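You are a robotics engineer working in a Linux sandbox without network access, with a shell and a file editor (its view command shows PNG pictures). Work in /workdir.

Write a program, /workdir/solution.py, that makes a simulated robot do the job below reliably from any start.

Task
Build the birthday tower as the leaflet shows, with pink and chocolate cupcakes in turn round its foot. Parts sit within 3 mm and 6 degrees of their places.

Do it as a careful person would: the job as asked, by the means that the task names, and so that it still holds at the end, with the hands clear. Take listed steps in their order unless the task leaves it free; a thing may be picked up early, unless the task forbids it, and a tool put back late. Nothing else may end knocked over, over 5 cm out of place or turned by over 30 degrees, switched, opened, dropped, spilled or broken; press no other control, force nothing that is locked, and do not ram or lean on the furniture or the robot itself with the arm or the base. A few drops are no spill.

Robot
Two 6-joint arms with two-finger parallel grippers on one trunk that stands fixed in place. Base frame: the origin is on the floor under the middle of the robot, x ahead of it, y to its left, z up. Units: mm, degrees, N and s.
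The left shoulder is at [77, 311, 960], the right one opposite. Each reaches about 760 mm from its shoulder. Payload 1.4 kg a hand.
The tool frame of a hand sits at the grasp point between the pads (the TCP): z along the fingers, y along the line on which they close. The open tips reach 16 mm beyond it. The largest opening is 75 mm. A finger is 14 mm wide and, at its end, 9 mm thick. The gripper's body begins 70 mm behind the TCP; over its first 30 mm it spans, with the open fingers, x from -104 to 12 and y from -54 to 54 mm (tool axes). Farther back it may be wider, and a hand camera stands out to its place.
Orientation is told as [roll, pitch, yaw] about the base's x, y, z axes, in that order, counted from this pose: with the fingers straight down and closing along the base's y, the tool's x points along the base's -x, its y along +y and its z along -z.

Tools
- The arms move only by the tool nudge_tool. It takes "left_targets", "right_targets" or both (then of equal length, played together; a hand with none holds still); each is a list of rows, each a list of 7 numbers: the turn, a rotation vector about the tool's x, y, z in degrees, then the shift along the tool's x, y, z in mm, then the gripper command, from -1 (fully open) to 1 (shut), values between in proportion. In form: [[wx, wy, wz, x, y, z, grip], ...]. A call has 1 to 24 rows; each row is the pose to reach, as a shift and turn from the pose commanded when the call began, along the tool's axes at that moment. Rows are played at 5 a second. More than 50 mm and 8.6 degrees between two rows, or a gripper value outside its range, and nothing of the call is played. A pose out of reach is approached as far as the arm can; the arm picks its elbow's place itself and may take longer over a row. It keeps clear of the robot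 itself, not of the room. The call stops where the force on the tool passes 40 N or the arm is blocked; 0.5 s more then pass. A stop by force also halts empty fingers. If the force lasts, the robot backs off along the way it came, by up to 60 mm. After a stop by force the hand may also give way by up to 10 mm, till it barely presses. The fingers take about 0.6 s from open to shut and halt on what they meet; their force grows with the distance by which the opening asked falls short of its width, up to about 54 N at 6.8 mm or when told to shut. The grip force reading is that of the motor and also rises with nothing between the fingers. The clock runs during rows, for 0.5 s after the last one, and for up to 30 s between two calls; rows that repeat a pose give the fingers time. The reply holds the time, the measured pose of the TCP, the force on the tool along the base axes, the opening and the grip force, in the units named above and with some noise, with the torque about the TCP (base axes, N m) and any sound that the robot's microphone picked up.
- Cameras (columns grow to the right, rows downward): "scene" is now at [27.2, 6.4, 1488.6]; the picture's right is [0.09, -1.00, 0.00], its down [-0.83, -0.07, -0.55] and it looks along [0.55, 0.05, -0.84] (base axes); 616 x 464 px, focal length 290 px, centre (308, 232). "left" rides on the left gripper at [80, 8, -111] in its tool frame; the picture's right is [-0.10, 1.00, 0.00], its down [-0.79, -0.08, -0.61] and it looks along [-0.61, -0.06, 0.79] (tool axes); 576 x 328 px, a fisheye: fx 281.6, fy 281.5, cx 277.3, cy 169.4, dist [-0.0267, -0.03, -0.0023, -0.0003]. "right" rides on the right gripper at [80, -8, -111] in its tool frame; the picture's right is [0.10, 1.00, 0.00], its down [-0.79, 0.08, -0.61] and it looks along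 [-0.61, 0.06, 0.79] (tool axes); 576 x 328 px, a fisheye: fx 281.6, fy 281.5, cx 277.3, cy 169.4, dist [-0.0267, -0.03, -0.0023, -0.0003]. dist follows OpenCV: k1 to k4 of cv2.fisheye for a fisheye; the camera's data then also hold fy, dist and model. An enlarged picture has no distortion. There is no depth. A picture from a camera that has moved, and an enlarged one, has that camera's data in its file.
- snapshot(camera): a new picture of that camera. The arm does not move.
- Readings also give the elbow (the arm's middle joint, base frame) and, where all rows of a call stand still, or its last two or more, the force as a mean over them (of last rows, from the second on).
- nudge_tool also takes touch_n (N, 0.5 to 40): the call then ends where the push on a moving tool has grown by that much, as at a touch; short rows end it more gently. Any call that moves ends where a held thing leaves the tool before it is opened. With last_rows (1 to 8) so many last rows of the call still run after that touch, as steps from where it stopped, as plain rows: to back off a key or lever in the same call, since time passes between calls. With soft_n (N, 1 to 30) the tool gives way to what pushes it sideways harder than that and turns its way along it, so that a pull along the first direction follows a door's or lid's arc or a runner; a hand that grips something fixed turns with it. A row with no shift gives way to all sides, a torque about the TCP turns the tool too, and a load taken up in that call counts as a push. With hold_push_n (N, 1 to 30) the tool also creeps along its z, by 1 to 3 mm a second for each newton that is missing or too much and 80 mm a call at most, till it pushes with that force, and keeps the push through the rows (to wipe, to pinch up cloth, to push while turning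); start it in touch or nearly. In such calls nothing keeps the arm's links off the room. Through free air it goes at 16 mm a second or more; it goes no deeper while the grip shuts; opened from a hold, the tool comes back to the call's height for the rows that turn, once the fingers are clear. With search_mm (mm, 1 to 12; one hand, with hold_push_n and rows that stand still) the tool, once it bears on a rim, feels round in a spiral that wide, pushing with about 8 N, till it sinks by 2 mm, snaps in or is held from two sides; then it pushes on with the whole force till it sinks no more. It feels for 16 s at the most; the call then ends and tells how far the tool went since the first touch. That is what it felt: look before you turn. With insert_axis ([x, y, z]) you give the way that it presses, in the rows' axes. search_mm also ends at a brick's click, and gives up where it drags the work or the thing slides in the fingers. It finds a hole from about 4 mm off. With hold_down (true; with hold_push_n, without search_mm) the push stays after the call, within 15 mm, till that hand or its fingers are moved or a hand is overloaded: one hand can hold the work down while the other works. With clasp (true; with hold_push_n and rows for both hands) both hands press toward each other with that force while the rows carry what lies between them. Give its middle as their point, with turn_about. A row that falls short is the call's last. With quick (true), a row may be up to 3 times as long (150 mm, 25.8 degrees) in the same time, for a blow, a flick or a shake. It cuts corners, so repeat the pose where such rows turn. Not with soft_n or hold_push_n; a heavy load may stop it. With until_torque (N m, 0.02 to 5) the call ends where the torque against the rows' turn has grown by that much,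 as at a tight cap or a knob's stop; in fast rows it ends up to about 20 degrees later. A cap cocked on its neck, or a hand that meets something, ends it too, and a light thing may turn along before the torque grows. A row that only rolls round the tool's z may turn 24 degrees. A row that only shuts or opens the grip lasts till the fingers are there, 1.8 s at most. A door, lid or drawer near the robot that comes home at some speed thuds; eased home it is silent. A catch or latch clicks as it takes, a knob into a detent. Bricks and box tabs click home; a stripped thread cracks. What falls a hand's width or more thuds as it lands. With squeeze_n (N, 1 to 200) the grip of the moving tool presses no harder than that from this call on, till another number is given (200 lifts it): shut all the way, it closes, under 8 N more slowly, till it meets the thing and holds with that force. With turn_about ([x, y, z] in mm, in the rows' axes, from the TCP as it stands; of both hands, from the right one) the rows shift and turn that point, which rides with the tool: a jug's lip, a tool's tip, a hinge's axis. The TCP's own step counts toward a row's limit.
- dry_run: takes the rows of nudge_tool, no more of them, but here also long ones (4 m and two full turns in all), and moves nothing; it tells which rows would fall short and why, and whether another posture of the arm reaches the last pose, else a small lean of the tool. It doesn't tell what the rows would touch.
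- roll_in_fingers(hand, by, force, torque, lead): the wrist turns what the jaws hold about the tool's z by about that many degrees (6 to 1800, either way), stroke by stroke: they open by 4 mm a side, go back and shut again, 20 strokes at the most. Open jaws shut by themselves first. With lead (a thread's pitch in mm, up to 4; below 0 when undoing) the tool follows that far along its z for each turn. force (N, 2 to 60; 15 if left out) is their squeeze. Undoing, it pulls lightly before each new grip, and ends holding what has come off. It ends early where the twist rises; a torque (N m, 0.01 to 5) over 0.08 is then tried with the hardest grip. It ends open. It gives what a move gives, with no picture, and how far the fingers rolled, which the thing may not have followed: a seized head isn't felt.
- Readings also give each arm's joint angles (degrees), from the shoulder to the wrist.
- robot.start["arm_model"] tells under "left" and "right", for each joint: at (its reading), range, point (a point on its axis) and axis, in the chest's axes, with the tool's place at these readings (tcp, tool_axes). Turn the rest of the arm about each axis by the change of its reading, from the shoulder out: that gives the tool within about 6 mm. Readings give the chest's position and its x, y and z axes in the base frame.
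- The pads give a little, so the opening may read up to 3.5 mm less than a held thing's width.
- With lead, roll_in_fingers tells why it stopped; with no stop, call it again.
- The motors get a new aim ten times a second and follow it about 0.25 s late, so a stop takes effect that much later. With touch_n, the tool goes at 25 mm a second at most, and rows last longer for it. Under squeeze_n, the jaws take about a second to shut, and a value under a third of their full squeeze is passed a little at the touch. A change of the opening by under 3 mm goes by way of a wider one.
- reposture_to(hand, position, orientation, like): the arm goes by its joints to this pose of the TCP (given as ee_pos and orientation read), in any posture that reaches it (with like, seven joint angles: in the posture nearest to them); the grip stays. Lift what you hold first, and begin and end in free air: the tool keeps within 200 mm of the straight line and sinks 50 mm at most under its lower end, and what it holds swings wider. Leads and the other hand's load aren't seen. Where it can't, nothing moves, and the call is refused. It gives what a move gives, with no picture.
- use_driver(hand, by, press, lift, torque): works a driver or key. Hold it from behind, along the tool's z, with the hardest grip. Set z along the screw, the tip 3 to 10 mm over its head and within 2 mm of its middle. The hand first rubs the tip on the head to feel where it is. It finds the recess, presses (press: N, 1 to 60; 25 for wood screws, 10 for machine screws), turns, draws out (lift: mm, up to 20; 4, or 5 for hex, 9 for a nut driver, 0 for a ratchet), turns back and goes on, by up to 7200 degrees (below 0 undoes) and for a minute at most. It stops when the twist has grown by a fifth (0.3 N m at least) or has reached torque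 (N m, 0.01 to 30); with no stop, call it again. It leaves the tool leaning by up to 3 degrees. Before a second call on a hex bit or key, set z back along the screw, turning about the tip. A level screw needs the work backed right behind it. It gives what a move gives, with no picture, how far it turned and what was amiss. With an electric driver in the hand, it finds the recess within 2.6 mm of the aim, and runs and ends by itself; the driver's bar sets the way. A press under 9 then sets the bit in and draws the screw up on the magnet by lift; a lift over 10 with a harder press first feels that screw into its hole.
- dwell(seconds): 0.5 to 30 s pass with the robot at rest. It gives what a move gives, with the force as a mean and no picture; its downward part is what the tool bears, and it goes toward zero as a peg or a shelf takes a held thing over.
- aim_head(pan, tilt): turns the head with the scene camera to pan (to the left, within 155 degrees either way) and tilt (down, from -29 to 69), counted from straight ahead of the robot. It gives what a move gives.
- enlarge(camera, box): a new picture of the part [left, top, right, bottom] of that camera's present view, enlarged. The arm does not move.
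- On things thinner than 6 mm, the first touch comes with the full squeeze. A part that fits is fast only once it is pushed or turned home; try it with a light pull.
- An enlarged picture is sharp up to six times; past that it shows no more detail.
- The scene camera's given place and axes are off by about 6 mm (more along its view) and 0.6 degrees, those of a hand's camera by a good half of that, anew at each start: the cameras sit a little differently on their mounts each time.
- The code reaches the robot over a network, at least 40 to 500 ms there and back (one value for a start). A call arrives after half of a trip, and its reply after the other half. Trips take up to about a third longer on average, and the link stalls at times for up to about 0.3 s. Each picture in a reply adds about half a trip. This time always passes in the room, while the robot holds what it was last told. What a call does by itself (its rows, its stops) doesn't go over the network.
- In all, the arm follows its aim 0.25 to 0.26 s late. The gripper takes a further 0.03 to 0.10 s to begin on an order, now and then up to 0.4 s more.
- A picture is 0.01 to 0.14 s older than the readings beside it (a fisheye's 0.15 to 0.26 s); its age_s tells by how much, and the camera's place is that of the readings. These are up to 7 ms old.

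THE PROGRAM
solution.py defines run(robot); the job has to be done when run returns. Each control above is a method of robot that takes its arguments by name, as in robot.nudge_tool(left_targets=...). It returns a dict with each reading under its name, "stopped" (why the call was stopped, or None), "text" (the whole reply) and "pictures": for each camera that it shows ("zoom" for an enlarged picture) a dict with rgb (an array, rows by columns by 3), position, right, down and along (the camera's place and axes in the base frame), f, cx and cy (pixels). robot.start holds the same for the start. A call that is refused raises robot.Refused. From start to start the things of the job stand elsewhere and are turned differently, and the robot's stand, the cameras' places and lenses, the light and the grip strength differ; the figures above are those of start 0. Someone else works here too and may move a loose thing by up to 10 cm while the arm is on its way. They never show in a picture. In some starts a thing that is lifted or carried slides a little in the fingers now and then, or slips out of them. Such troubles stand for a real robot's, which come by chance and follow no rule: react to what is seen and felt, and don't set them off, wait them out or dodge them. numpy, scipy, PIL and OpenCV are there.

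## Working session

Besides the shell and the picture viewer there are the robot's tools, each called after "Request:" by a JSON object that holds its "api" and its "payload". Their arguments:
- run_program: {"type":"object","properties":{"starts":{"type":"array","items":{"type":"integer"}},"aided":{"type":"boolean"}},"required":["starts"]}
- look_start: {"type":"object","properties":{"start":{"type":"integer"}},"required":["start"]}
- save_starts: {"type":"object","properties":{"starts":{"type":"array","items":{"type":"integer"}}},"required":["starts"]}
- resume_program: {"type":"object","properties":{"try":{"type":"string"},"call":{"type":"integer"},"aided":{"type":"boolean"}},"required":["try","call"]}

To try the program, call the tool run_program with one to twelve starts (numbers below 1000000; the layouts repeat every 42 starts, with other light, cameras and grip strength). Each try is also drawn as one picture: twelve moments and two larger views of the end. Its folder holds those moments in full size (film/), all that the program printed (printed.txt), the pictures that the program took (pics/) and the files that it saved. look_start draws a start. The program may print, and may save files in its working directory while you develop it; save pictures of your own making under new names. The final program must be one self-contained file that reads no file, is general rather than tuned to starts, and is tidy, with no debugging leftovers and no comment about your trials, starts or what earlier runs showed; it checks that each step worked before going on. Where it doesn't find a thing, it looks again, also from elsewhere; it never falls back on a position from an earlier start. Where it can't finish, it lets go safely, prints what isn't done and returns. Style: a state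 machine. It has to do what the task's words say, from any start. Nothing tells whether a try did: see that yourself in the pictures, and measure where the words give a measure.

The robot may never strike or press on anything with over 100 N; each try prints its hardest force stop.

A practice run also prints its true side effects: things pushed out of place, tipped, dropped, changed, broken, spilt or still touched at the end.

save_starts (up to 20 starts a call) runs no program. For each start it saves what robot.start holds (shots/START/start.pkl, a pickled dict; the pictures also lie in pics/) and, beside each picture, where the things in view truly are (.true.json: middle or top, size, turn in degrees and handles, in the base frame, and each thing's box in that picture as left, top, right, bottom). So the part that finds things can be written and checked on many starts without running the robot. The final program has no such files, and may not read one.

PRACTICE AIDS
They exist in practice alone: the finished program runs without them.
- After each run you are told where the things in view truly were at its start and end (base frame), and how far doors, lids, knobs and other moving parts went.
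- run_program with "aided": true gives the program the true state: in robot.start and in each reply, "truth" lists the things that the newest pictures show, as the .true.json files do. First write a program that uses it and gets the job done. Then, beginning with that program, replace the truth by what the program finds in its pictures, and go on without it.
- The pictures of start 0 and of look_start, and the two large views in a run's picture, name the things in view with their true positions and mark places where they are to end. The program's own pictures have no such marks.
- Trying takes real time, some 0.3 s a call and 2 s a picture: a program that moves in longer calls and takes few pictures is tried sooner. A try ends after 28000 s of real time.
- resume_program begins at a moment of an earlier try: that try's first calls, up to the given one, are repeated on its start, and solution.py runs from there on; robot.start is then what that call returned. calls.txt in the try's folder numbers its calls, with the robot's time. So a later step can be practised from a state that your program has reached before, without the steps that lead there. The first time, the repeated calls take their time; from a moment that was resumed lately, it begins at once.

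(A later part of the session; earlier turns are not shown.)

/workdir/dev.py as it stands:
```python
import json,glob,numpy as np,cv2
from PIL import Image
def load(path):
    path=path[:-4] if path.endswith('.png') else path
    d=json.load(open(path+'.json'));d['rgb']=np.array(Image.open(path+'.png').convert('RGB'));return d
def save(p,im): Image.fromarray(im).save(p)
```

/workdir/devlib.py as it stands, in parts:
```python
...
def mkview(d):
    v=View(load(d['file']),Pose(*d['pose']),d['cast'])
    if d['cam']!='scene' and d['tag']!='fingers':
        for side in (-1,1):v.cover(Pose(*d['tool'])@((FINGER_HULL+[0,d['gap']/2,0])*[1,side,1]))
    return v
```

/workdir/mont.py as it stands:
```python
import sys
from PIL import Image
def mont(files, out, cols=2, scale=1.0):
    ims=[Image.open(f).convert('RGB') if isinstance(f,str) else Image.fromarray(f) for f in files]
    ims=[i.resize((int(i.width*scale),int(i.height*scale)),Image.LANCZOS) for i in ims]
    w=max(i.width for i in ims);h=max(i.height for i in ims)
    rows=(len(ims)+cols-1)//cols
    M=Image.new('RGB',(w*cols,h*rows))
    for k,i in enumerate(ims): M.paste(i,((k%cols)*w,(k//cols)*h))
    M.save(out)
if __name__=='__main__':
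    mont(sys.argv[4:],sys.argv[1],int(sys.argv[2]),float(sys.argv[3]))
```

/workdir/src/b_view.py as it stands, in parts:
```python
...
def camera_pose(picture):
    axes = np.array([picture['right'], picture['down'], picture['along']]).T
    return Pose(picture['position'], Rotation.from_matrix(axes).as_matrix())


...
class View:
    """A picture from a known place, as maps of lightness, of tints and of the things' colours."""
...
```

Request:
{"api": "run_program", "payload": {"starts": [0,4,6,11,12,15,17,18,5,8,9,2], "aided": true}}

```text
start 0: the program ran to its end; ended at 4 s after 10 calls; force stops 0; side effects: none; picture: runs/011_start0/film.png
truly, at the start (base frame, mm): blue tower stand middle [583.0, 4.0, 759.0], turned -78.0 degrees; pink cupcake middle [454.0, 364.0, 769.0], turned 49.0 degrees; chocolate cupcake middle [457.0, 266.0, 769.0], turned 42.0 degrees; pink cupcake middle [533.0, 259.0, 769.0], turned 89.0 degrees; chocolate cupcake middle [540.0, 337.0, 769.0], turned 136.0 degrees; pink cupcake middle [616.0, 330.0, 769.0], turned -177.0 degrees; chocolate cupcake middle [609.0, 252.0, 769.0], turned -130.0 degrees; pink cupcake middle [691.0, 323.0, 769.0], turned -83.0 degrees; chocolate cupcake middle [684.0, 245.0, 769.0], turned -36.0 degrees; gold pillar middle [435.0, -209.0, 809.0], turned -75.0 degrees; striped candle middle [386.0, -222.0, 786.0], turned -75.0 degrees; gold pillar middle [447.0, -256.0, 809.0], turned -75.0 degrees; striped candle middle [399.0, -269.0, 786.0], turned -75.0 degrees; gold pillar middle [459.0, -302.0, 809.0], turned -75.0 degrees; striped candle middle [411.0, -315.0, 786.0], turned -75.0 degrees; gold pillar middle [472.0, -349.0, 809.0], turned -75.0 degrees
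truly, at the end (base frame, mm): blue tower stand middle [583.0, 4.0, 759.0], turned -78.0 degrees; pink cupcake middle [454.0, 364.0, 769.0], turned 49.0 degrees; chocolate cupcake middle [457.0, 266.0, 769.0], turned 42.0 degrees; pink cupcake middle [533.0, 259.0, 769.0], turned 89.0 degrees; chocolate cupcake middle [540.0, 337.0, 769.0], turned 136.0 degrees; pink cupcake middle [616.0, 330.0, 769.0], turned -177.0 degrees; chocolate cupcake middle [609.0, 252.0, 769.0], turned -130.0 degrees; pink cupcake middle [691.0, 323.0, 769.0], turned -83.0 degrees; chocolate cupcake middle [684.0, 245.0, 769.0], turned -36.0 degrees; gold pillar middle [435.0, -209.0, 809.0], turned -75.0 degrees; striped candle middle [386.0, -222.0, 786.0], turned -75.0 degrees; gold pillar middle [447.0, -256.0, 809.0], turned -75.0 degrees; striped candle middle [399.0, -269.0, 786.0], turned -75.0 degrees; gold pillar middle [459.0, -302.0, 809.0], turned -75.0 degrees; striped candle middle [411.0, -315.0, 786.0], turned -75.0 degrees; gold pillar middle [472.0, -349.0, 809.0], turned -75.0 degrees

start 4: the program ran to its end; ended at 5 s after 10 calls; force stops 0; side effects: none; picture: runs/011_start4/film.png
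truly, at the start (base frame, mm): blue tower stand middle [528.0, 56.0, 759.0], turned 8.0 degrees; pink cupcake middle [419.0, 403.0, 769.0], turned -7.0 degrees; chocolate cupcake middle [409.0, 326.0, 769.0], turned 40.0 degrees; pink cupcake middle [484.0, 316.0, 769.0], turned 87.0 degrees; chocolate cupcake middle [495.0, 393.0, 769.0], turned 134.0 degrees; pink cupcake middle [570.0, 384.0, 769.0], turned -179.0 degrees; chocolate cupcake middle [560.0, 306.0, 769.0], turned -132.0 degrees; pink cupcake middle [663.0, 394.0, 769.0], turned 40.0 degrees; chocolate cupcake middle [635.0, 296.0, 769.0], turned -38.0 degrees; gold pillar middle [458.0, -170.0, 809.0], turned -94.0 degrees; striped candle middle [409.0, -167.0, 786.0], turned -94.0 degrees; gold pillar middle [455.0, -218.0, 809.0], turned -94.0 degrees; striped candle middle [406.0, -215.0, 786.0], turned -94.0 degrees; gold pillar middle [452.0, -266.0, 809.0], turned -94.0 degrees; striped candle middle [403.0, -263.0, 786.0], turned -94.0 degrees; gold pillar middle [449.0, -314.0, 809.0], turned -94.0 degrees
truly, at the end (base frame, mm): blue tower stand middle [528.0, 56.0, 759.0], turned 8.0 degrees; pink cupcake middle [419.0, 403.0, 769.0], turned -7.0 degrees; chocolate cupcake middle [409.0, 326.0, 769.0], turned 40.0 degrees; pink cupcake middle [484.0, 316.0, 769.0], turned 87.0 degrees; chocolate cupcake middle [495.0, 393.0, 769.0], turned 134.0 degrees; pink cupcake middle [570.0, 384.0, 769.0], turned -179.0 degrees; chocolate cupcake middle [560.0, 306.0, 769.0], turned -132.0 degrees; pink cupcake middle [663.0, 394.0, 769.0], turned 40.0 degrees; chocolate cupcake middle [635.0, 296.0, 769.0], turned -38.0 degrees; gold pillar middle [458.0, -170.0, 809.0], turned -94.0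 degrees; striped candle middle [409.0, -167.0, 786.0], turned -94.0 degrees; gold pillar middle [455.0, -218.0, 809.0], turned -94.0 degrees; striped candle middle [406.0, -215.0, 786.0], turned -94.0 degrees; gold pillar middle [452.0, -266.0, 809.0], turned -94.0 degrees; striped candle middle [403.0, -263.0, 786.0], turned -94.0 degrees; gold pillar middle [449.0, -314.0, 809.0], turned -94.0 degrees

start 6: the program ran to its end; ended at 6 s after 10 calls; force stops 0; side effects: none; picture: runs/011_start6/film.png
truly, at the start (base frame, mm): blue tower stand middle [531.0, 29.0, 759.0], turned 91.0 degrees; pink cupcake middle [380.0, 338.0, 769.0], turned 1.0 degrees; chocolate cupcake middle [382.0, 260.0, 769.0], turned 48.0 degrees; pink cupcake middle [458.0, 261.0, 769.0], turned 95.0 degrees; chocolate cupcake middle [456.0, 339.0, 769.0], turned 142.0 degrees; pink cupcake middle [532.0, 341.0, 769.0], turned -171.0 degrees; chocolate cupcake middle [534.0, 263.0, 769.0], turned -124.0 degrees; pink cupcake middle [608.0, 343.0, 769.0], turned -77.0 degrees; chocolate cupcake middle [629.0, 265.0, 769.0], turned -124.0 degrees; gold pillar middle [407.0, -229.0, 809.0], turned -96.0 degrees; striped candle middle [358.0, -224.0, 786.0], turned -96.0 degrees; gold pillar middle [403.0, -276.0, 809.0], turned -96.0 degrees; striped candle middle [353.0, -271.0, 786.0], turned -96.0 degrees; gold pillar middle [398.0, -324.0, 809.0], turned -96.0 degrees; striped candle middle [348.0, -319.0, 786.0], turned -96.0 degrees; gold pillar middle [393.0, -372.0, 809.0], turned -96.0 degrees
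truly, at the end (base frame, mm): blue tower stand middle [531.0, 29.0, 759.0], turned 91.0 degrees; pink cupcake middle [380.0, 338.0, 769.0], turned 1.0 degrees; chocolate cupcake middle [382.0, 260.0, 769.0], turned 48.0 degrees; pink cupcake middle [458.0, 261.0, 769.0], turned 95.0 degrees; chocolate cupcake middle [456.0, 339.0, 769.0], turned 142.0 degrees; pink cupcake middle [532.0, 341.0, 769.0], turned -171.0 degrees; chocolate cupcake middle [534.0, 263.0, 769.0], turned -124.0 degrees; pink cupcake middle [608.0, 343.0, 769.0], turned -77.0 degrees; chocolate cupcake middle [629.0, 265.0, 769.0], turned -124.0 degrees; gold pillar middle [407.0, -229.0, 809.0], turned -96.0 degrees; striped candle middle [358.0, -224.0, 786.0], turned -96.0 degrees; gold pillar middle [403.0, -276.0, 809.0], turned -96.0 degrees; striped candle middle [353.0, -271.0, 786.0], turned -96.0 degrees; gold pillar middle [398.0, -324.0, 809.0], turned -96.0 degrees; striped candle middle [348.0, -319.0, 786.0], turned -96.0 degrees; gold pillar middle [393.0, -372.0, 809.0], turned -96.0 degrees

start 11: the program ran to its end; ended at 5 s after 10 calls; force stops 0; side effects: none; picture: runs/011_start11/film.png
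truly, at the start (base frame, mm): blue tower stand middle [493.0, 18.0, 759.0], turned -96.0 degrees; pink cupcake middle [413.0, 308.0, 769.0], turned 0.0 degrees; chocolate cupcake middle [427.0, 237.0, 769.0], turned -90.0 degrees; pink cupcake middle [489.0, 229.0, 769.0], turned 94.0 degrees; chocolate cupcake middle [489.0, 307.0, 769.0], turned 141.0 degrees; pink cupcake middle [565.0, 307.0, 769.0], turned -172.0 degrees; chocolate cupcake middle [565.0, 229.0, 769.0], turned -125.0 degrees; pink cupcake middle [641.0, 306.0, 769.0], turned -78.0 degrees; chocolate cupcake middle [641.0, 228.0, 769.0], turned -31.0 degrees; gold pillar middle [471.0, -228.0, 809.0], turned -98.0 degrees; striped candle middle [421.0, -221.0, 786.0], turned -98.0 degrees; gold pillar middle [464.0, -275.0, 809.0], turned -98.0 degrees; striped candle middle [415.0, -268.0, 786.0], turned -98.0 degrees; gold pillar middle [458.0, -323.0, 809.0], turned -98.0 degrees; striped candle middle [408.0, -316.0, 786.0], turned -98.0 degrees; gold pillar middle [451.0, -370.0, 809.0], turned -98.0 degrees
truly, at the end (base frame, mm): blue tower stand middle [493.0, 18.0, 759.0], turned -96.0 degrees; pink cupcake middle [413.0, 308.0, 769.0], turned 0.0 degrees; chocolate cupcake middle [427.0, 237.0, 769.0], turned -90.0 degrees; pink cupcake middle [489.0, 229.0, 769.0], turned 94.0 degrees; chocolate cupcake middle [489.0, 307.0, 769.0], turned 141.0 degrees; pink cupcake middle [565.0, 307.0, 769.0], turned -172.0 degrees; chocolate cupcake middle [565.0, 229.0, 769.0], turned -125.0 degrees; pink cupcake middle [641.0, 306.0, 769.0], turned -78.0 degrees; chocolate cupcake middle [641.0, 228.0, 769.0], turned -31.0 degrees; gold pillar middle [471.0, -228.0, 809.0], turned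 -98.0 degrees; striped candle middle [421.0, -221.0, 786.0], turned -98.0 degrees; gold pillar middle [464.0, -275.0, 809.0], turned -98.0 degrees; striped candle middle [415.0, -268.0, 786.0], turned -98.0 degrees; gold pillar middle [458.0, -323.0, 809.0], turned -98.0 degrees; striped candle middle [408.0, -316.0, 786.0], turned -98.0 degrees; gold pillar middle [451.0, -370.0, 809.0], turned -98.0 degrees

start 12: the program ran to its end; ended at 7 s after 10 calls; force stops 0; side effects: none; picture: runs/011_start12/film.png
truly, at the start (base frame, mm): blue tower stand middle [515.0, 13.0, 759.0], turned -93.0 degrees; pink cupcake middle [401.0, 309.0, 769.0], turned -20.0 degrees; chocolate cupcake middle [414.0, 220.0, 769.0], turned 46.0 degrees; pink cupcake middle [490.0, 218.0, 769.0], turned 93.0 degrees; chocolate cupcake middle [492.0, 296.0, 769.0], turned 140.0 degrees; pink cupcake middle [568.0, 309.0, 769.0], turned -97.0 degrees; chocolate cupcake middle [563.0, 192.0, 769.0], turned -164.0 degrees; pink cupcake middle [644.0, 293.0, 769.0], turned -79.0 degrees; chocolate cupcake middle [642.0, 215.0, 769.0], turned -32.0 degrees; gold pillar middle [497.0, -224.0, 809.0], turned -116.0 degrees; striped candle middle [452.0, -202.0, 786.0], turned -116.0 degrees; gold pillar middle [476.0, -267.0, 809.0], turned -116.0 degrees; striped candle middle [431.0, -246.0, 786.0], turned -116.0 degrees; gold pillar middle [456.0, -310.0, 809.0], turned -116.0 degrees; striped candle middle [411.0, -289.0, 786.0], turned -116.0 degrees; gold pillar middle [435.0, -354.0, 809.0], turned -116.0 degrees
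truly, at the end (base frame, mm): blue tower stand middle [515.0, 13.0, 759.0], turned -93.0 degrees; pink cupcake middle [401.0, 309.0, 769.0], turned -20.0 degrees; chocolate cupcake middle [414.0, 220.0, 769.0], turned 46.0 degrees; pink cupcake middle [490.0, 218.0, 769.0], turned 93.0 degrees; chocolate cupcake middle [492.0, 296.0, 769.0], turned 140.0 degrees; pink cupcake middle [568.0, 309.0, 769.0], turned -97.0 degrees; chocolate cupcake middle [563.0, 192.0, 769.0], turned -164.0 degrees; pink cupcake middle [644.0, 293.0, 769.0], turned -79.0 degrees; chocolate cupcake middle [642.0, 215.0, 769.0], turned -32.0 degrees; gold pillar middle [497.0, -224.0, 809.0], turned -116.0 degrees; striped candle middle [452.0, -202.0, 786.0], turned -116.0 degrees; gold pillar middle [476.0, -267.0, 809.0], turned -116.0 degrees; striped candle middle [431.0, -246.0, 786.0], turned -116.0 degrees; gold pillar middle [456.0, -310.0, 809.0], turned -116.0 degrees; striped candle middle [411.0, -289.0, 786.0], turned -116.0 degrees; gold pillar middle [435.0, -354.0, 809.0], turned -116.0 degrees

start 15: the program ran to its end; ended at 6 s after 10 calls; force stops 0; side effects: none; picture: runs/011_start15/film.png
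truly, at the start (base frame, mm): blue tower stand middle [529.0, 12.0, 759.0], turned -11.0 degrees; pink cupcake middle [407.0, 345.0, 769.0], turned 1.0 degrees; chocolate cupcake middle [385.0, 270.0, 769.0], turned 68.0 degrees; pink cupcake middle [484.0, 268.0, 769.0], turned 95.0 degrees; chocolate cupcake middle [483.0, 346.0, 769.0], turned 142.0 degrees; pink cupcake middle [559.0, 347.0, 769.0], turned -171.0 degrees; chocolate cupcake middle [560.0, 269.0, 769.0], turned -124.0 degrees; pink cupcake middle [635.0, 349.0, 769.0], turned -77.0 degrees; chocolate cupcake middle [636.0, 271.0, 769.0], turned -30.0 degrees; gold pillar middle [375.0, -217.0, 809.0], turned -91.0 degrees; striped candle middle [325.0, -217.0, 786.0], turned -91.0 degrees; gold pillar middle [374.0, -265.0, 809.0], turned -91.0 degrees; striped candle middle [324.0, -265.0, 786.0], turned -91.0 degrees; gold pillar middle [374.0, -313.0, 809.0], turned -91.0 degrees; striped candle middle [324.0, -313.0, 786.0], turned -91.0 degrees; gold pillar middle [373.0, -361.0, 809.0], turned -91.0 degrees
truly, at the end (base frame, mm): blue tower stand middle [529.0, 12.0, 759.0], turned -11.0 degrees; pink cupcake middle [407.0, 345.0, 769.0], turned 1.0 degrees; chocolate cupcake middle [385.0, 270.0, 769.0], turned 68.0 degrees; pink cupcake middle [484.0, 268.0, 769.0], turned 95.0 degrees; chocolate cupcake middle [483.0, 346.0, 769.0], turned 142.0 degrees; pink cupcake middle [559.0, 347.0, 769.0], turned -171.0 degrees; chocolate cupcake middle [560.0, 269.0, 769.0], turned -124.0 degrees; pink cupcake middle [635.0, 349.0, 769.0], turned -77.0 degrees; chocolate cupcake middle [636.0, 271.0, 769.0], turned -30.0 degrees; gold pillar middle [375.0, -217.0, 809.0], turned -91.0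 degrees; striped candle middle [325.0, -217.0, 786.0], turned -91.0 degrees; gold pillar middle [374.0, -265.0, 809.0], turned -91.0 degrees; striped candle middle [324.0, -265.0, 786.0], turned -91.0 degrees; gold pillar middle [374.0, -313.0, 809.0], turned -91.0 degrees; striped candle middle [324.0, -313.0, 786.0], turned -91.0 degrees; gold pillar middle [373.0, -361.0, 809.0], turned -91.0 degrees

start 17: the program ran to its end; ended at 6 s after 10 calls; force stops 0; side effects: none; picture: runs/011_start17/film.png
truly, at the start (base frame, mm): blue tower stand middle [540.0, -2.0, 759.0], turned -92.0 degrees; pink cupcake middle [415.0, 317.0, 769.0], turned 82.0 degrees; chocolate cupcake middle [427.0, 222.0, 769.0], turned -116.0 degrees; pink cupcake middle [511.0, 245.0, 769.0], turned 92.0 degrees; chocolate cupcake middle [517.0, 344.0, 769.0], turned -153.0 degrees; pink cupcake middle [590.0, 320.0, 769.0], turned -174.0 degrees; chocolate cupcake middle [587.0, 242.0, 769.0], turned -127.0 degrees; pink cupcake middle [665.0, 318.0, 769.0], turned -80.0 degrees; chocolate cupcake middle [663.0, 240.0, 769.0], turned -33.0 degrees; gold pillar middle [431.0, -223.0, 809.0], turned -93.0 degrees; striped candle middle [381.0, -220.0, 786.0], turned -93.0 degrees; gold pillar middle [428.0, -270.0, 809.0], turned -93.0 degrees; striped candle middle [378.0, -268.0, 786.0], turned -93.0 degrees; gold pillar middle [426.0, -318.0, 809.0], turned -93.0 degrees; striped candle middle [376.0, -316.0, 786.0], turned -93.0 degrees; gold pillar middle [424.0, -366.0, 809.0], turned -93.0 degrees
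truly, at the end (base frame, mm): blue tower stand middle [540.0, -2.0, 759.0], turned -92.0 degrees; pink cupcake middle [415.0, 317.0, 769.0], turned 82.0 degrees; chocolate cupcake middle [427.0, 222.0, 769.0], turned -116.0 degrees; pink cupcake middle [511.0, 245.0, 769.0], turned 92.0 degrees; chocolate cupcake middle [517.0, 344.0, 769.0], turned -153.0 degrees; pink cupcake middle [590.0, 320.0, 769.0], turned -174.0 degrees; chocolate cupcake middle [587.0, 242.0, 769.0], turned -127.0 degrees; pink cupcake middle [665.0, 318.0, 769.0], turned -80.0 degrees; chocolate cupcake middle [663.0, 240.0, 769.0], turned -33.0 degrees; gold pillar middle [431.0, -223.0, 809.0], turned -93.0 degrees; striped candle middle [381.0, -220.0, 786.0], turned -93.0 degrees; gold pillar middle [428.0, -270.0, 809.0], turned -93.0 degrees; striped candle middle [378.0, -268.0, 786.0], turned -93.0 degrees; gold pillar middle [426.0, -318.0, 809.0], turned -93.0 degrees; striped candle middle [376.0, -316.0, 786.0], turned -93.0 degrees; gold pillar middle [424.0, -366.0, 809.0], turned -93.0 degrees

start 18: the program ran to its end; ended at 6 s after 10 calls; force stops 0; side effects: none; picture: runs/011_start18/film.png
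truly, at the start (base frame, mm): blue tower stand middle [527.0, -52.0, 759.0], turned -8.0 degrees; pink cupcake middle [389.0, 281.0, 769.0], turned -4.0 degrees; chocolate cupcake middle [383.0, 203.0, 769.0], turned 43.0 degrees; pink cupcake middle [459.0, 197.0, 769.0], turned 90.0 degrees; chocolate cupcake middle [465.0, 275.0, 769.0], turned 137.0 degrees; pink cupcake middle [541.0, 269.0, 769.0], turned -176.0 degrees; chocolate cupcake middle [524.0, 189.0, 769.0], turned 68.0 degrees; pink cupcake middle [616.0, 264.0, 769.0], turned -82.0 degrees; chocolate cupcake middle [610.0, 186.0, 769.0], turned -35.0 degrees; gold pillar middle [419.0, -260.0, 809.0], turned -99.0 degrees; striped candle middle [369.0, -252.0, 786.0], turned -99.0 degrees; gold pillar middle [411.0, -307.0, 809.0], turned -99.0 degrees; striped candle middle [362.0, -299.0, 786.0], turned -99.0 degrees; gold pillar middle [404.0, -355.0, 809.0], turned -99.0 degrees; striped candle middle [354.0, -347.0, 786.0], turned -99.0 degrees; gold pillar middle [396.0, -402.0, 809.0], turned -99.0 degrees
truly, at the end (base frame, mm): blue tower stand middle [527.0, -52.0, 759.0], turned -8.0 degrees; pink cupcake middle [389.0, 281.0, 769.0], turned -4.0 degrees; chocolate cupcake middle [383.0, 203.0, 769.0], turned 43.0 degrees; pink cupcake middle [459.0, 197.0, 769.0], turned 90.0 degrees; chocolate cupcake middle [465.0, 275.0, 769.0], turned 137.0 degrees; pink cupcake middle [541.0, 269.0, 769.0], turned -176.0 degrees; chocolate cupcake middle [524.0, 189.0, 769.0], turned 68.0 degrees; pink cupcake middle [616.0, 264.0, 769.0], turned -82.0 degrees; chocolate cupcake middle [610.0, 186.0, 769.0], turned -35.0 degrees; gold pillar middle [419.0, -260.0, 809.0], turned -99.0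 degrees; striped candle middle [369.0, -252.0, 786.0], turned -99.0 degrees; gold pillar middle [411.0, -307.0, 809.0], turned -99.0 degrees; striped candle middle [362.0, -299.0, 786.0], turned -99.0 degrees; gold pillar middle [404.0, -355.0, 809.0], turned -99.0 degrees; striped candle middle [354.0, -347.0, 786.0], turned -99.0 degrees; gold pillar middle [396.0, -402.0, 809.0], turned -99.0 degrees

start 5: the program ran to its end; ended at 10 s after 10 calls; force stops 0; side effects: none; picture: runs/011_start5/film.png
truly, at the start (base frame, mm): blue tower stand middle [495.0, 41.0, 759.0], turned -85.0 degrees; pink cupcake middle [339.0, 331.0, 769.0], turned 0.0 degrees; chocolate cupcake middle [379.0, 263.0, 769.0], turned 59.0 degrees; pink cupcake middle [453.0, 280.0, 769.0], turned 106.0 degrees; chocolate cupcake middle [436.0, 356.0, 769.0], turned 153.0 degrees; pink cupcake middle [511.0, 372.0, 769.0], turned -160.0 degrees; chocolate cupcake middle [527.0, 296.0, 769.0], turned -113.0 degrees; pink cupcake middle [585.0, 388.0, 769.0], turned -66.0 degrees; chocolate cupcake middle [602.0, 312.0, 769.0], turned -19.0 degrees; gold pillar middle [428.0, -194.0, 809.0], turned -106.0 degrees; striped candle middle [380.0, -179.0, 786.0], turned -106.0 degrees; gold pillar middle [415.0, -240.0, 809.0], turned -106.0 degrees; striped candle middle [367.0, -226.0, 786.0], turned -106.0 degrees; gold pillar middle [401.0, -286.0, 809.0], turned -106.0 degrees; striped candle middle [353.0, -272.0, 786.0], turned -106.0 degrees; gold pillar middle [388.0, -332.0, 809.0], turned -106.0 degrees
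truly, at the end (base frame, mm): blue tower stand middle [495.0, 41.0, 759.0], turned -85.0 degrees; pink cupcake middle [339.0, 331.0, 769.0], turned 0.0 degrees; chocolate cupcake middle [379.0, 263.0, 769.0], turned 59.0 degrees; pink cupcake middle [453.0, 280.0, 769.0], turned 106.0 degrees; chocolate cupcake middle [436.0, 356.0, 769.0], turned 153.0 degrees; pink cupcake middle [511.0, 372.0, 769.0], turned -160.0 degrees; chocolate cupcake middle [527.0, 296.0, 769.0], turned -113.0 degrees; pink cupcake middle [585.0, 388.0, 769.0], turned -66.0 degrees; chocolate cupcake middle [602.0, 312.0, 769.0], turned -19.0 degrees; gold pillar middle [428.0, -194.0, 809.0], turned -106.0 degrees; striped candle middle [380.0, -179.0, 786.0], turned -106.0 degrees; gold pillar middle [415.0, -240.0, 809.0], turned -106.0 degrees; striped candle middle [367.0, -226.0, 786.0], turned -106.0 degrees; gold pillar middle [401.0, -286.0, 809.0], turned -106.0 degrees; striped candle middle [353.0, -272.0, 786.0], turned -106.0 degrees; gold pillar middle [388.0, -332.0, 809.0], turned -106.0 degrees

start 8: the program ran to its end; ended at 9 s after 10 calls; force stops 0; side effects: none; picture: runs/011_start8/film.png
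truly, at the start (base frame, mm): blue tower stand middle [629.0, -53.0, 759.0], turned -175.0 degrees; pink cupcake middle [454.0, 242.0, 769.0], turned 1.0 degrees; chocolate cupcake middle [441.0, 171.0, 769.0], turned 81.0 degrees; pink cupcake middle [532.0, 166.0, 769.0], turned 95.0 degrees; chocolate cupcake middle [530.0, 244.0, 769.0], turned 142.0 degrees; pink cupcake middle [606.0, 246.0, 769.0], turned -171.0 degrees; chocolate cupcake middle [608.0, 168.0, 769.0], turned -124.0 degrees; pink cupcake middle [692.0, 272.0, 769.0], turned 49.0 degrees; chocolate cupcake middle [684.0, 170.0, 769.0], turned -30.0 degrees; gold pillar middle [490.0, -246.0, 809.0], turned -86.0 degrees; striped candle middle [440.0, -250.0, 786.0], turned -86.0 degrees; gold pillar middle [493.0, -294.0, 809.0], turned -86.0 degrees; striped candle middle [443.0, -298.0, 786.0], turned -86.0 degrees; gold pillar middle [496.0, -342.0, 809.0], turned -86.0 degrees; striped candle middle [446.0, -345.0, 786.0], turned -86.0 degrees; gold pillar middle [499.0, -390.0, 809.0], turned -86.0 degrees
truly, at the end (base frame, mm): blue tower stand middle [629.0, -53.0, 759.0], turned -175.0 degrees; pink cupcake middle [454.0, 242.0, 769.0], turned 1.0 degrees; chocolate cupcake middle [441.0, 171.0, 769.0], turned 81.0 degrees; pink cupcake middle [532.0, 166.0, 769.0], turned 95.0 degrees; chocolate cupcake middle [530.0, 244.0, 769.0], turned 142.0 degrees; pink cupcake middle [606.0, 246.0, 769.0], turned -171.0 degrees; chocolate cupcake middle [608.0, 168.0, 769.0], turned -124.0 degrees; pink cupcake middle [692.0, 272.0, 769.0], turned 49.0 degrees; chocolate cupcake middle [684.0, 170.0, 769.0], turned -30.0 degrees; gold pillar middle [490.0, -246.0, 809.0], turned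 -86.0 degrees; striped candle middle [440.0, -250.0, 786.0], turned -86.0 degrees; gold pillar middle [493.0, -294.0, 809.0], turned -86.0 degrees; striped candle middle [443.0, -298.0, 786.0], turned -86.0 degrees; gold pillar middle [496.0, -342.0, 809.0], turned -86.0 degrees; striped candle middle [446.0, -345.0, 786.0], turned -86.0 degrees; gold pillar middle [499.0, -390.0, 809.0], turned -86.0 degrees

start 9: the program ran to its end; ended at 5 s after 10 calls; force stops 0; side effects: none; picture: runs/011_start9/film.png
truly, at the start (base frame, mm): blue tower stand middle [563.0, -50.0, 759.0], turned 8.0 degrees; pink cupcake middle [455.0, 315.0, 769.0], turned 79.0 degrees; chocolate cupcake middle [450.0, 226.0, 769.0], turned -31.0 degrees; pink cupcake middle [537.0, 208.0, 769.0], turned 86.0 degrees; chocolate cupcake middle [543.0, 305.0, 769.0], turned 78.0 degrees; pink cupcake middle [623.0, 298.0, 769.0], turned 82.0 degrees; chocolate cupcake middle [612.0, 198.0, 769.0], turned -133.0 degrees; pink cupcake middle [699.0, 264.0, 769.0], turned -86.0 degrees; chocolate cupcake middle [688.0, 187.0, 769.0], turned -39.0 degrees; gold pillar middle [499.0, -249.0, 809.0], turned -78.0 degrees; striped candle middle [450.0, -260.0, 786.0], turned -78.0 degrees; gold pillar middle [509.0, -296.0, 809.0], turned -78.0 degrees; striped candle middle [460.0, -307.0, 786.0], turned -78.0 degrees; gold pillar middle [519.0, -343.0, 809.0], turned -78.0 degrees; striped candle middle [470.0, -354.0, 786.0], turned -78.0 degrees; gold pillar middle [529.0, -390.0, 809.0], turned -78.0 degrees
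truly, at the end (base frame, mm): blue tower stand middle [563.0, -50.0, 759.0], turned 8.0 degrees; pink cupcake middle [455.0, 315.0, 769.0], turned 79.0 degrees; chocolate cupcake middle [450.0, 226.0, 769.0], turned -31.0 degrees; pink cupcake middle [537.0, 208.0, 769.0], turned 86.0 degrees; chocolate cupcake middle [543.0, 305.0, 769.0], turned 78.0 degrees; pink cupcake middle [623.0, 298.0, 769.0], turned 82.0 degrees; chocolate cupcake middle [612.0, 198.0, 769.0], turned -133.0 degrees; pink cupcake middle [699.0, 264.0, 769.0], turned -86.0 degrees; chocolate cupcake middle [688.0, 187.0, 769.0], turned -39.0 degrees; gold pillar middle [499.0, -249.0, 809.0], turned -78.0 degrees; striped candle middle [450.0, -260.0, 786.0], turned -78.0 degrees; gold pillar middle [509.0, -296.0, 809.0], turned -78.0 degrees; striped candle middle [460.0, -307.0, 786.0], turned -78.0 degrees; gold pillar middle [519.0, -343.0, 809.0], turned -78.0 degrees; striped candle middle [470.0, -354.0, 786.0], turned -78.0 degrees; gold pillar middle [529.0, -390.0, 809.0], turned -78.0 degrees

start 2: the program ran to its end; ended at 8 s after 10 calls; force stops 0; side effects: none; picture: runs/011_start2/film.png
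truly, at the start (base frame, mm): blue tower stand middle [477.0, 53.0, 759.0], turned -81.0 degrees; pink cupcake middle [386.0, 426.0, 769.0], turned -89.0 degrees; chocolate cupcake middle [359.0, 305.0, 769.0], turned -14.0 degrees; pink cupcake middle [453.0, 322.0, 769.0], turned 91.0 degrees; chocolate cupcake middle [457.0, 400.0, 769.0], turned 138.0 degrees; pink cupcake middle [532.0, 397.0, 769.0], turned -175.0 degrees; chocolate cupcake middle [526.0, 294.0, 769.0], turned -136.0 degrees; pink cupcake middle [608.0, 393.0, 769.0], turned -81.0 degrees; chocolate cupcake middle [605.0, 315.0, 769.0], turned -34.0 degrees; gold pillar middle [404.0, -154.0, 809.0], turned -85.0 degrees; striped candle middle [354.0, -158.0, 786.0], turned -85.0 degrees; gold pillar middle [408.0, -202.0, 809.0], turned -85.0 degrees; striped candle middle [358.0, -206.0, 786.0], turned -85.0 degrees; gold pillar middle [412.0, -250.0, 809.0], turned -85.0 degrees; striped candle middle [362.0, -254.0, 786.0], turned -85.0 degrees; gold pillar middle [416.0, -298.0, 809.0], turned -85.0 degrees
truly, at the end (base frame, mm): blue tower stand middle [477.0, 53.0, 759.0], turned -81.0 degrees; pink cupcake middle [386.0, 426.0, 769.0], turned -89.0 degrees; chocolate cupcake middle [359.0, 305.0, 769.0], turned -14.0 degrees; pink cupcake middle [453.0, 322.0, 769.0], turned 91.0 degrees; chocolate cupcake middle [457.0, 400.0, 769.0], turned 138.0 degrees; pink cupcake middle [532.0, 397.0, 769.0], turned -175.0 degrees; chocolate cupcake middle [526.0, 294.0, 769.0], turned -136.0 degrees; pink cupcake middle [608.0, 393.0, 769.0], turned -81.0 degrees; chocolate cupcake middle [605.0, 315.0, 769.0], turned -34.0 degrees; gold pillar middle [404.0, -154.0, 809.0], turned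 -85.0 degrees; striped candle middle [354.0, -158.0, 786.0], turned -85.0 degrees; gold pillar middle [408.0, -202.0, 809.0], turned -85.0 degrees; striped candle middle [358.0, -206.0, 786.0], turned -85.0 degrees; gold pillar middle [412.0, -250.0, 809.0], turned -85.0 degrees; striped candle middle [362.0, -254.0, 786.0], turned -85.0 degrees; gold pillar middle [416.0, -298.0, 809.0], turned -85.0 degrees
```

```bash
cd /workdir && export OMP_NUM_THREADS=1 && cat >> devlib.py <<'E'
PANOS=[0,4,6,11,12,15,17,18,5,8,9,2]
def pano(s):
    d=pickle.load(open(f'/workdir/runs/011_start{s}/pano.pkl','rb'));return View(d['pic'],camera_pose(d['pic']),d['cast']),d['t0']
E
cat > t1.py <<'E'
from devlib import *
ims=[]
for s in (4,12,5):
    v,T=pano(s);C=v.colours;print(v.lens['rgb'].shape,v.lens['f'])
    m=np.zeros_like(v.lens['rgb'],float)
    for k,c in dict(gold=(255,200,0),blue=(0,80,255),pink=(255,0,200),brown=(0,255,0)).items():m+=C[k][...,None]*c
    ims+=[v.lens['rgb'],np.clip(m,0,255).astype('u1')]
mont(ims,'tmp/a.png',2,.45)
E
python t1.py
```

```text
(928, 1848, 3) 1234.1
(928, 1848, 3) 978.6
(928, 1848, 3) 1204.3
```

View /workdir/tmp/a.png

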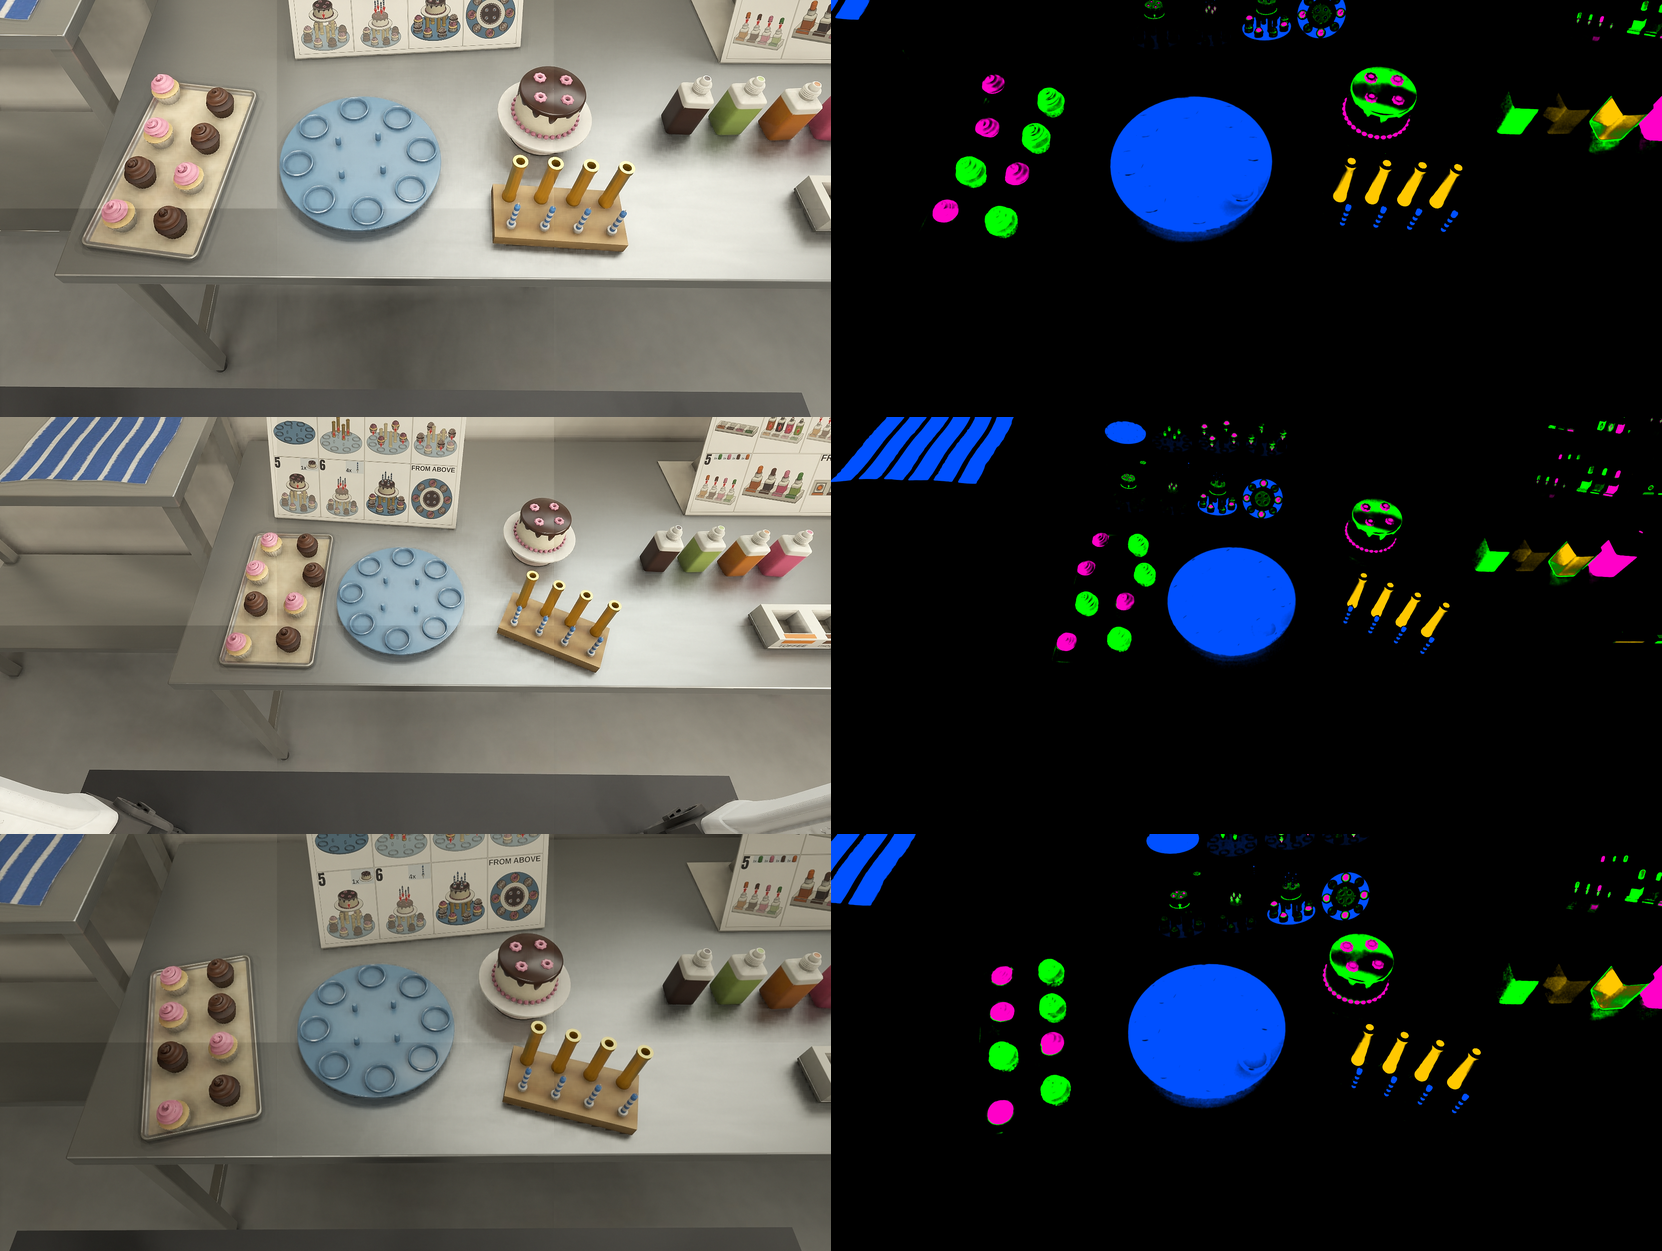

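```bash
cd /workdir && export OMP_NUM_THREADS=1 && cat > t1.py <<'E'
from devlib import *
V=pickle.load(open('tmp/V10.pkl','rb'))
ims=[]
for i in (6,7,9,26,27,29):
    v=mkview(V[i]);ims.append(v.lens['rgb'])
for i in (6,7,26):
    v=mkview(V[i]);t=v.tints
    ims.append(np.clip(np.dstack([t['rosy']*900+80,t['yellow']*500+40,t['blue']*400+120]),0,255).astype('u1'))
mont(ims,'tmp/a.png',3,.8)
E
python t1.py
```

```text
(no output)
```

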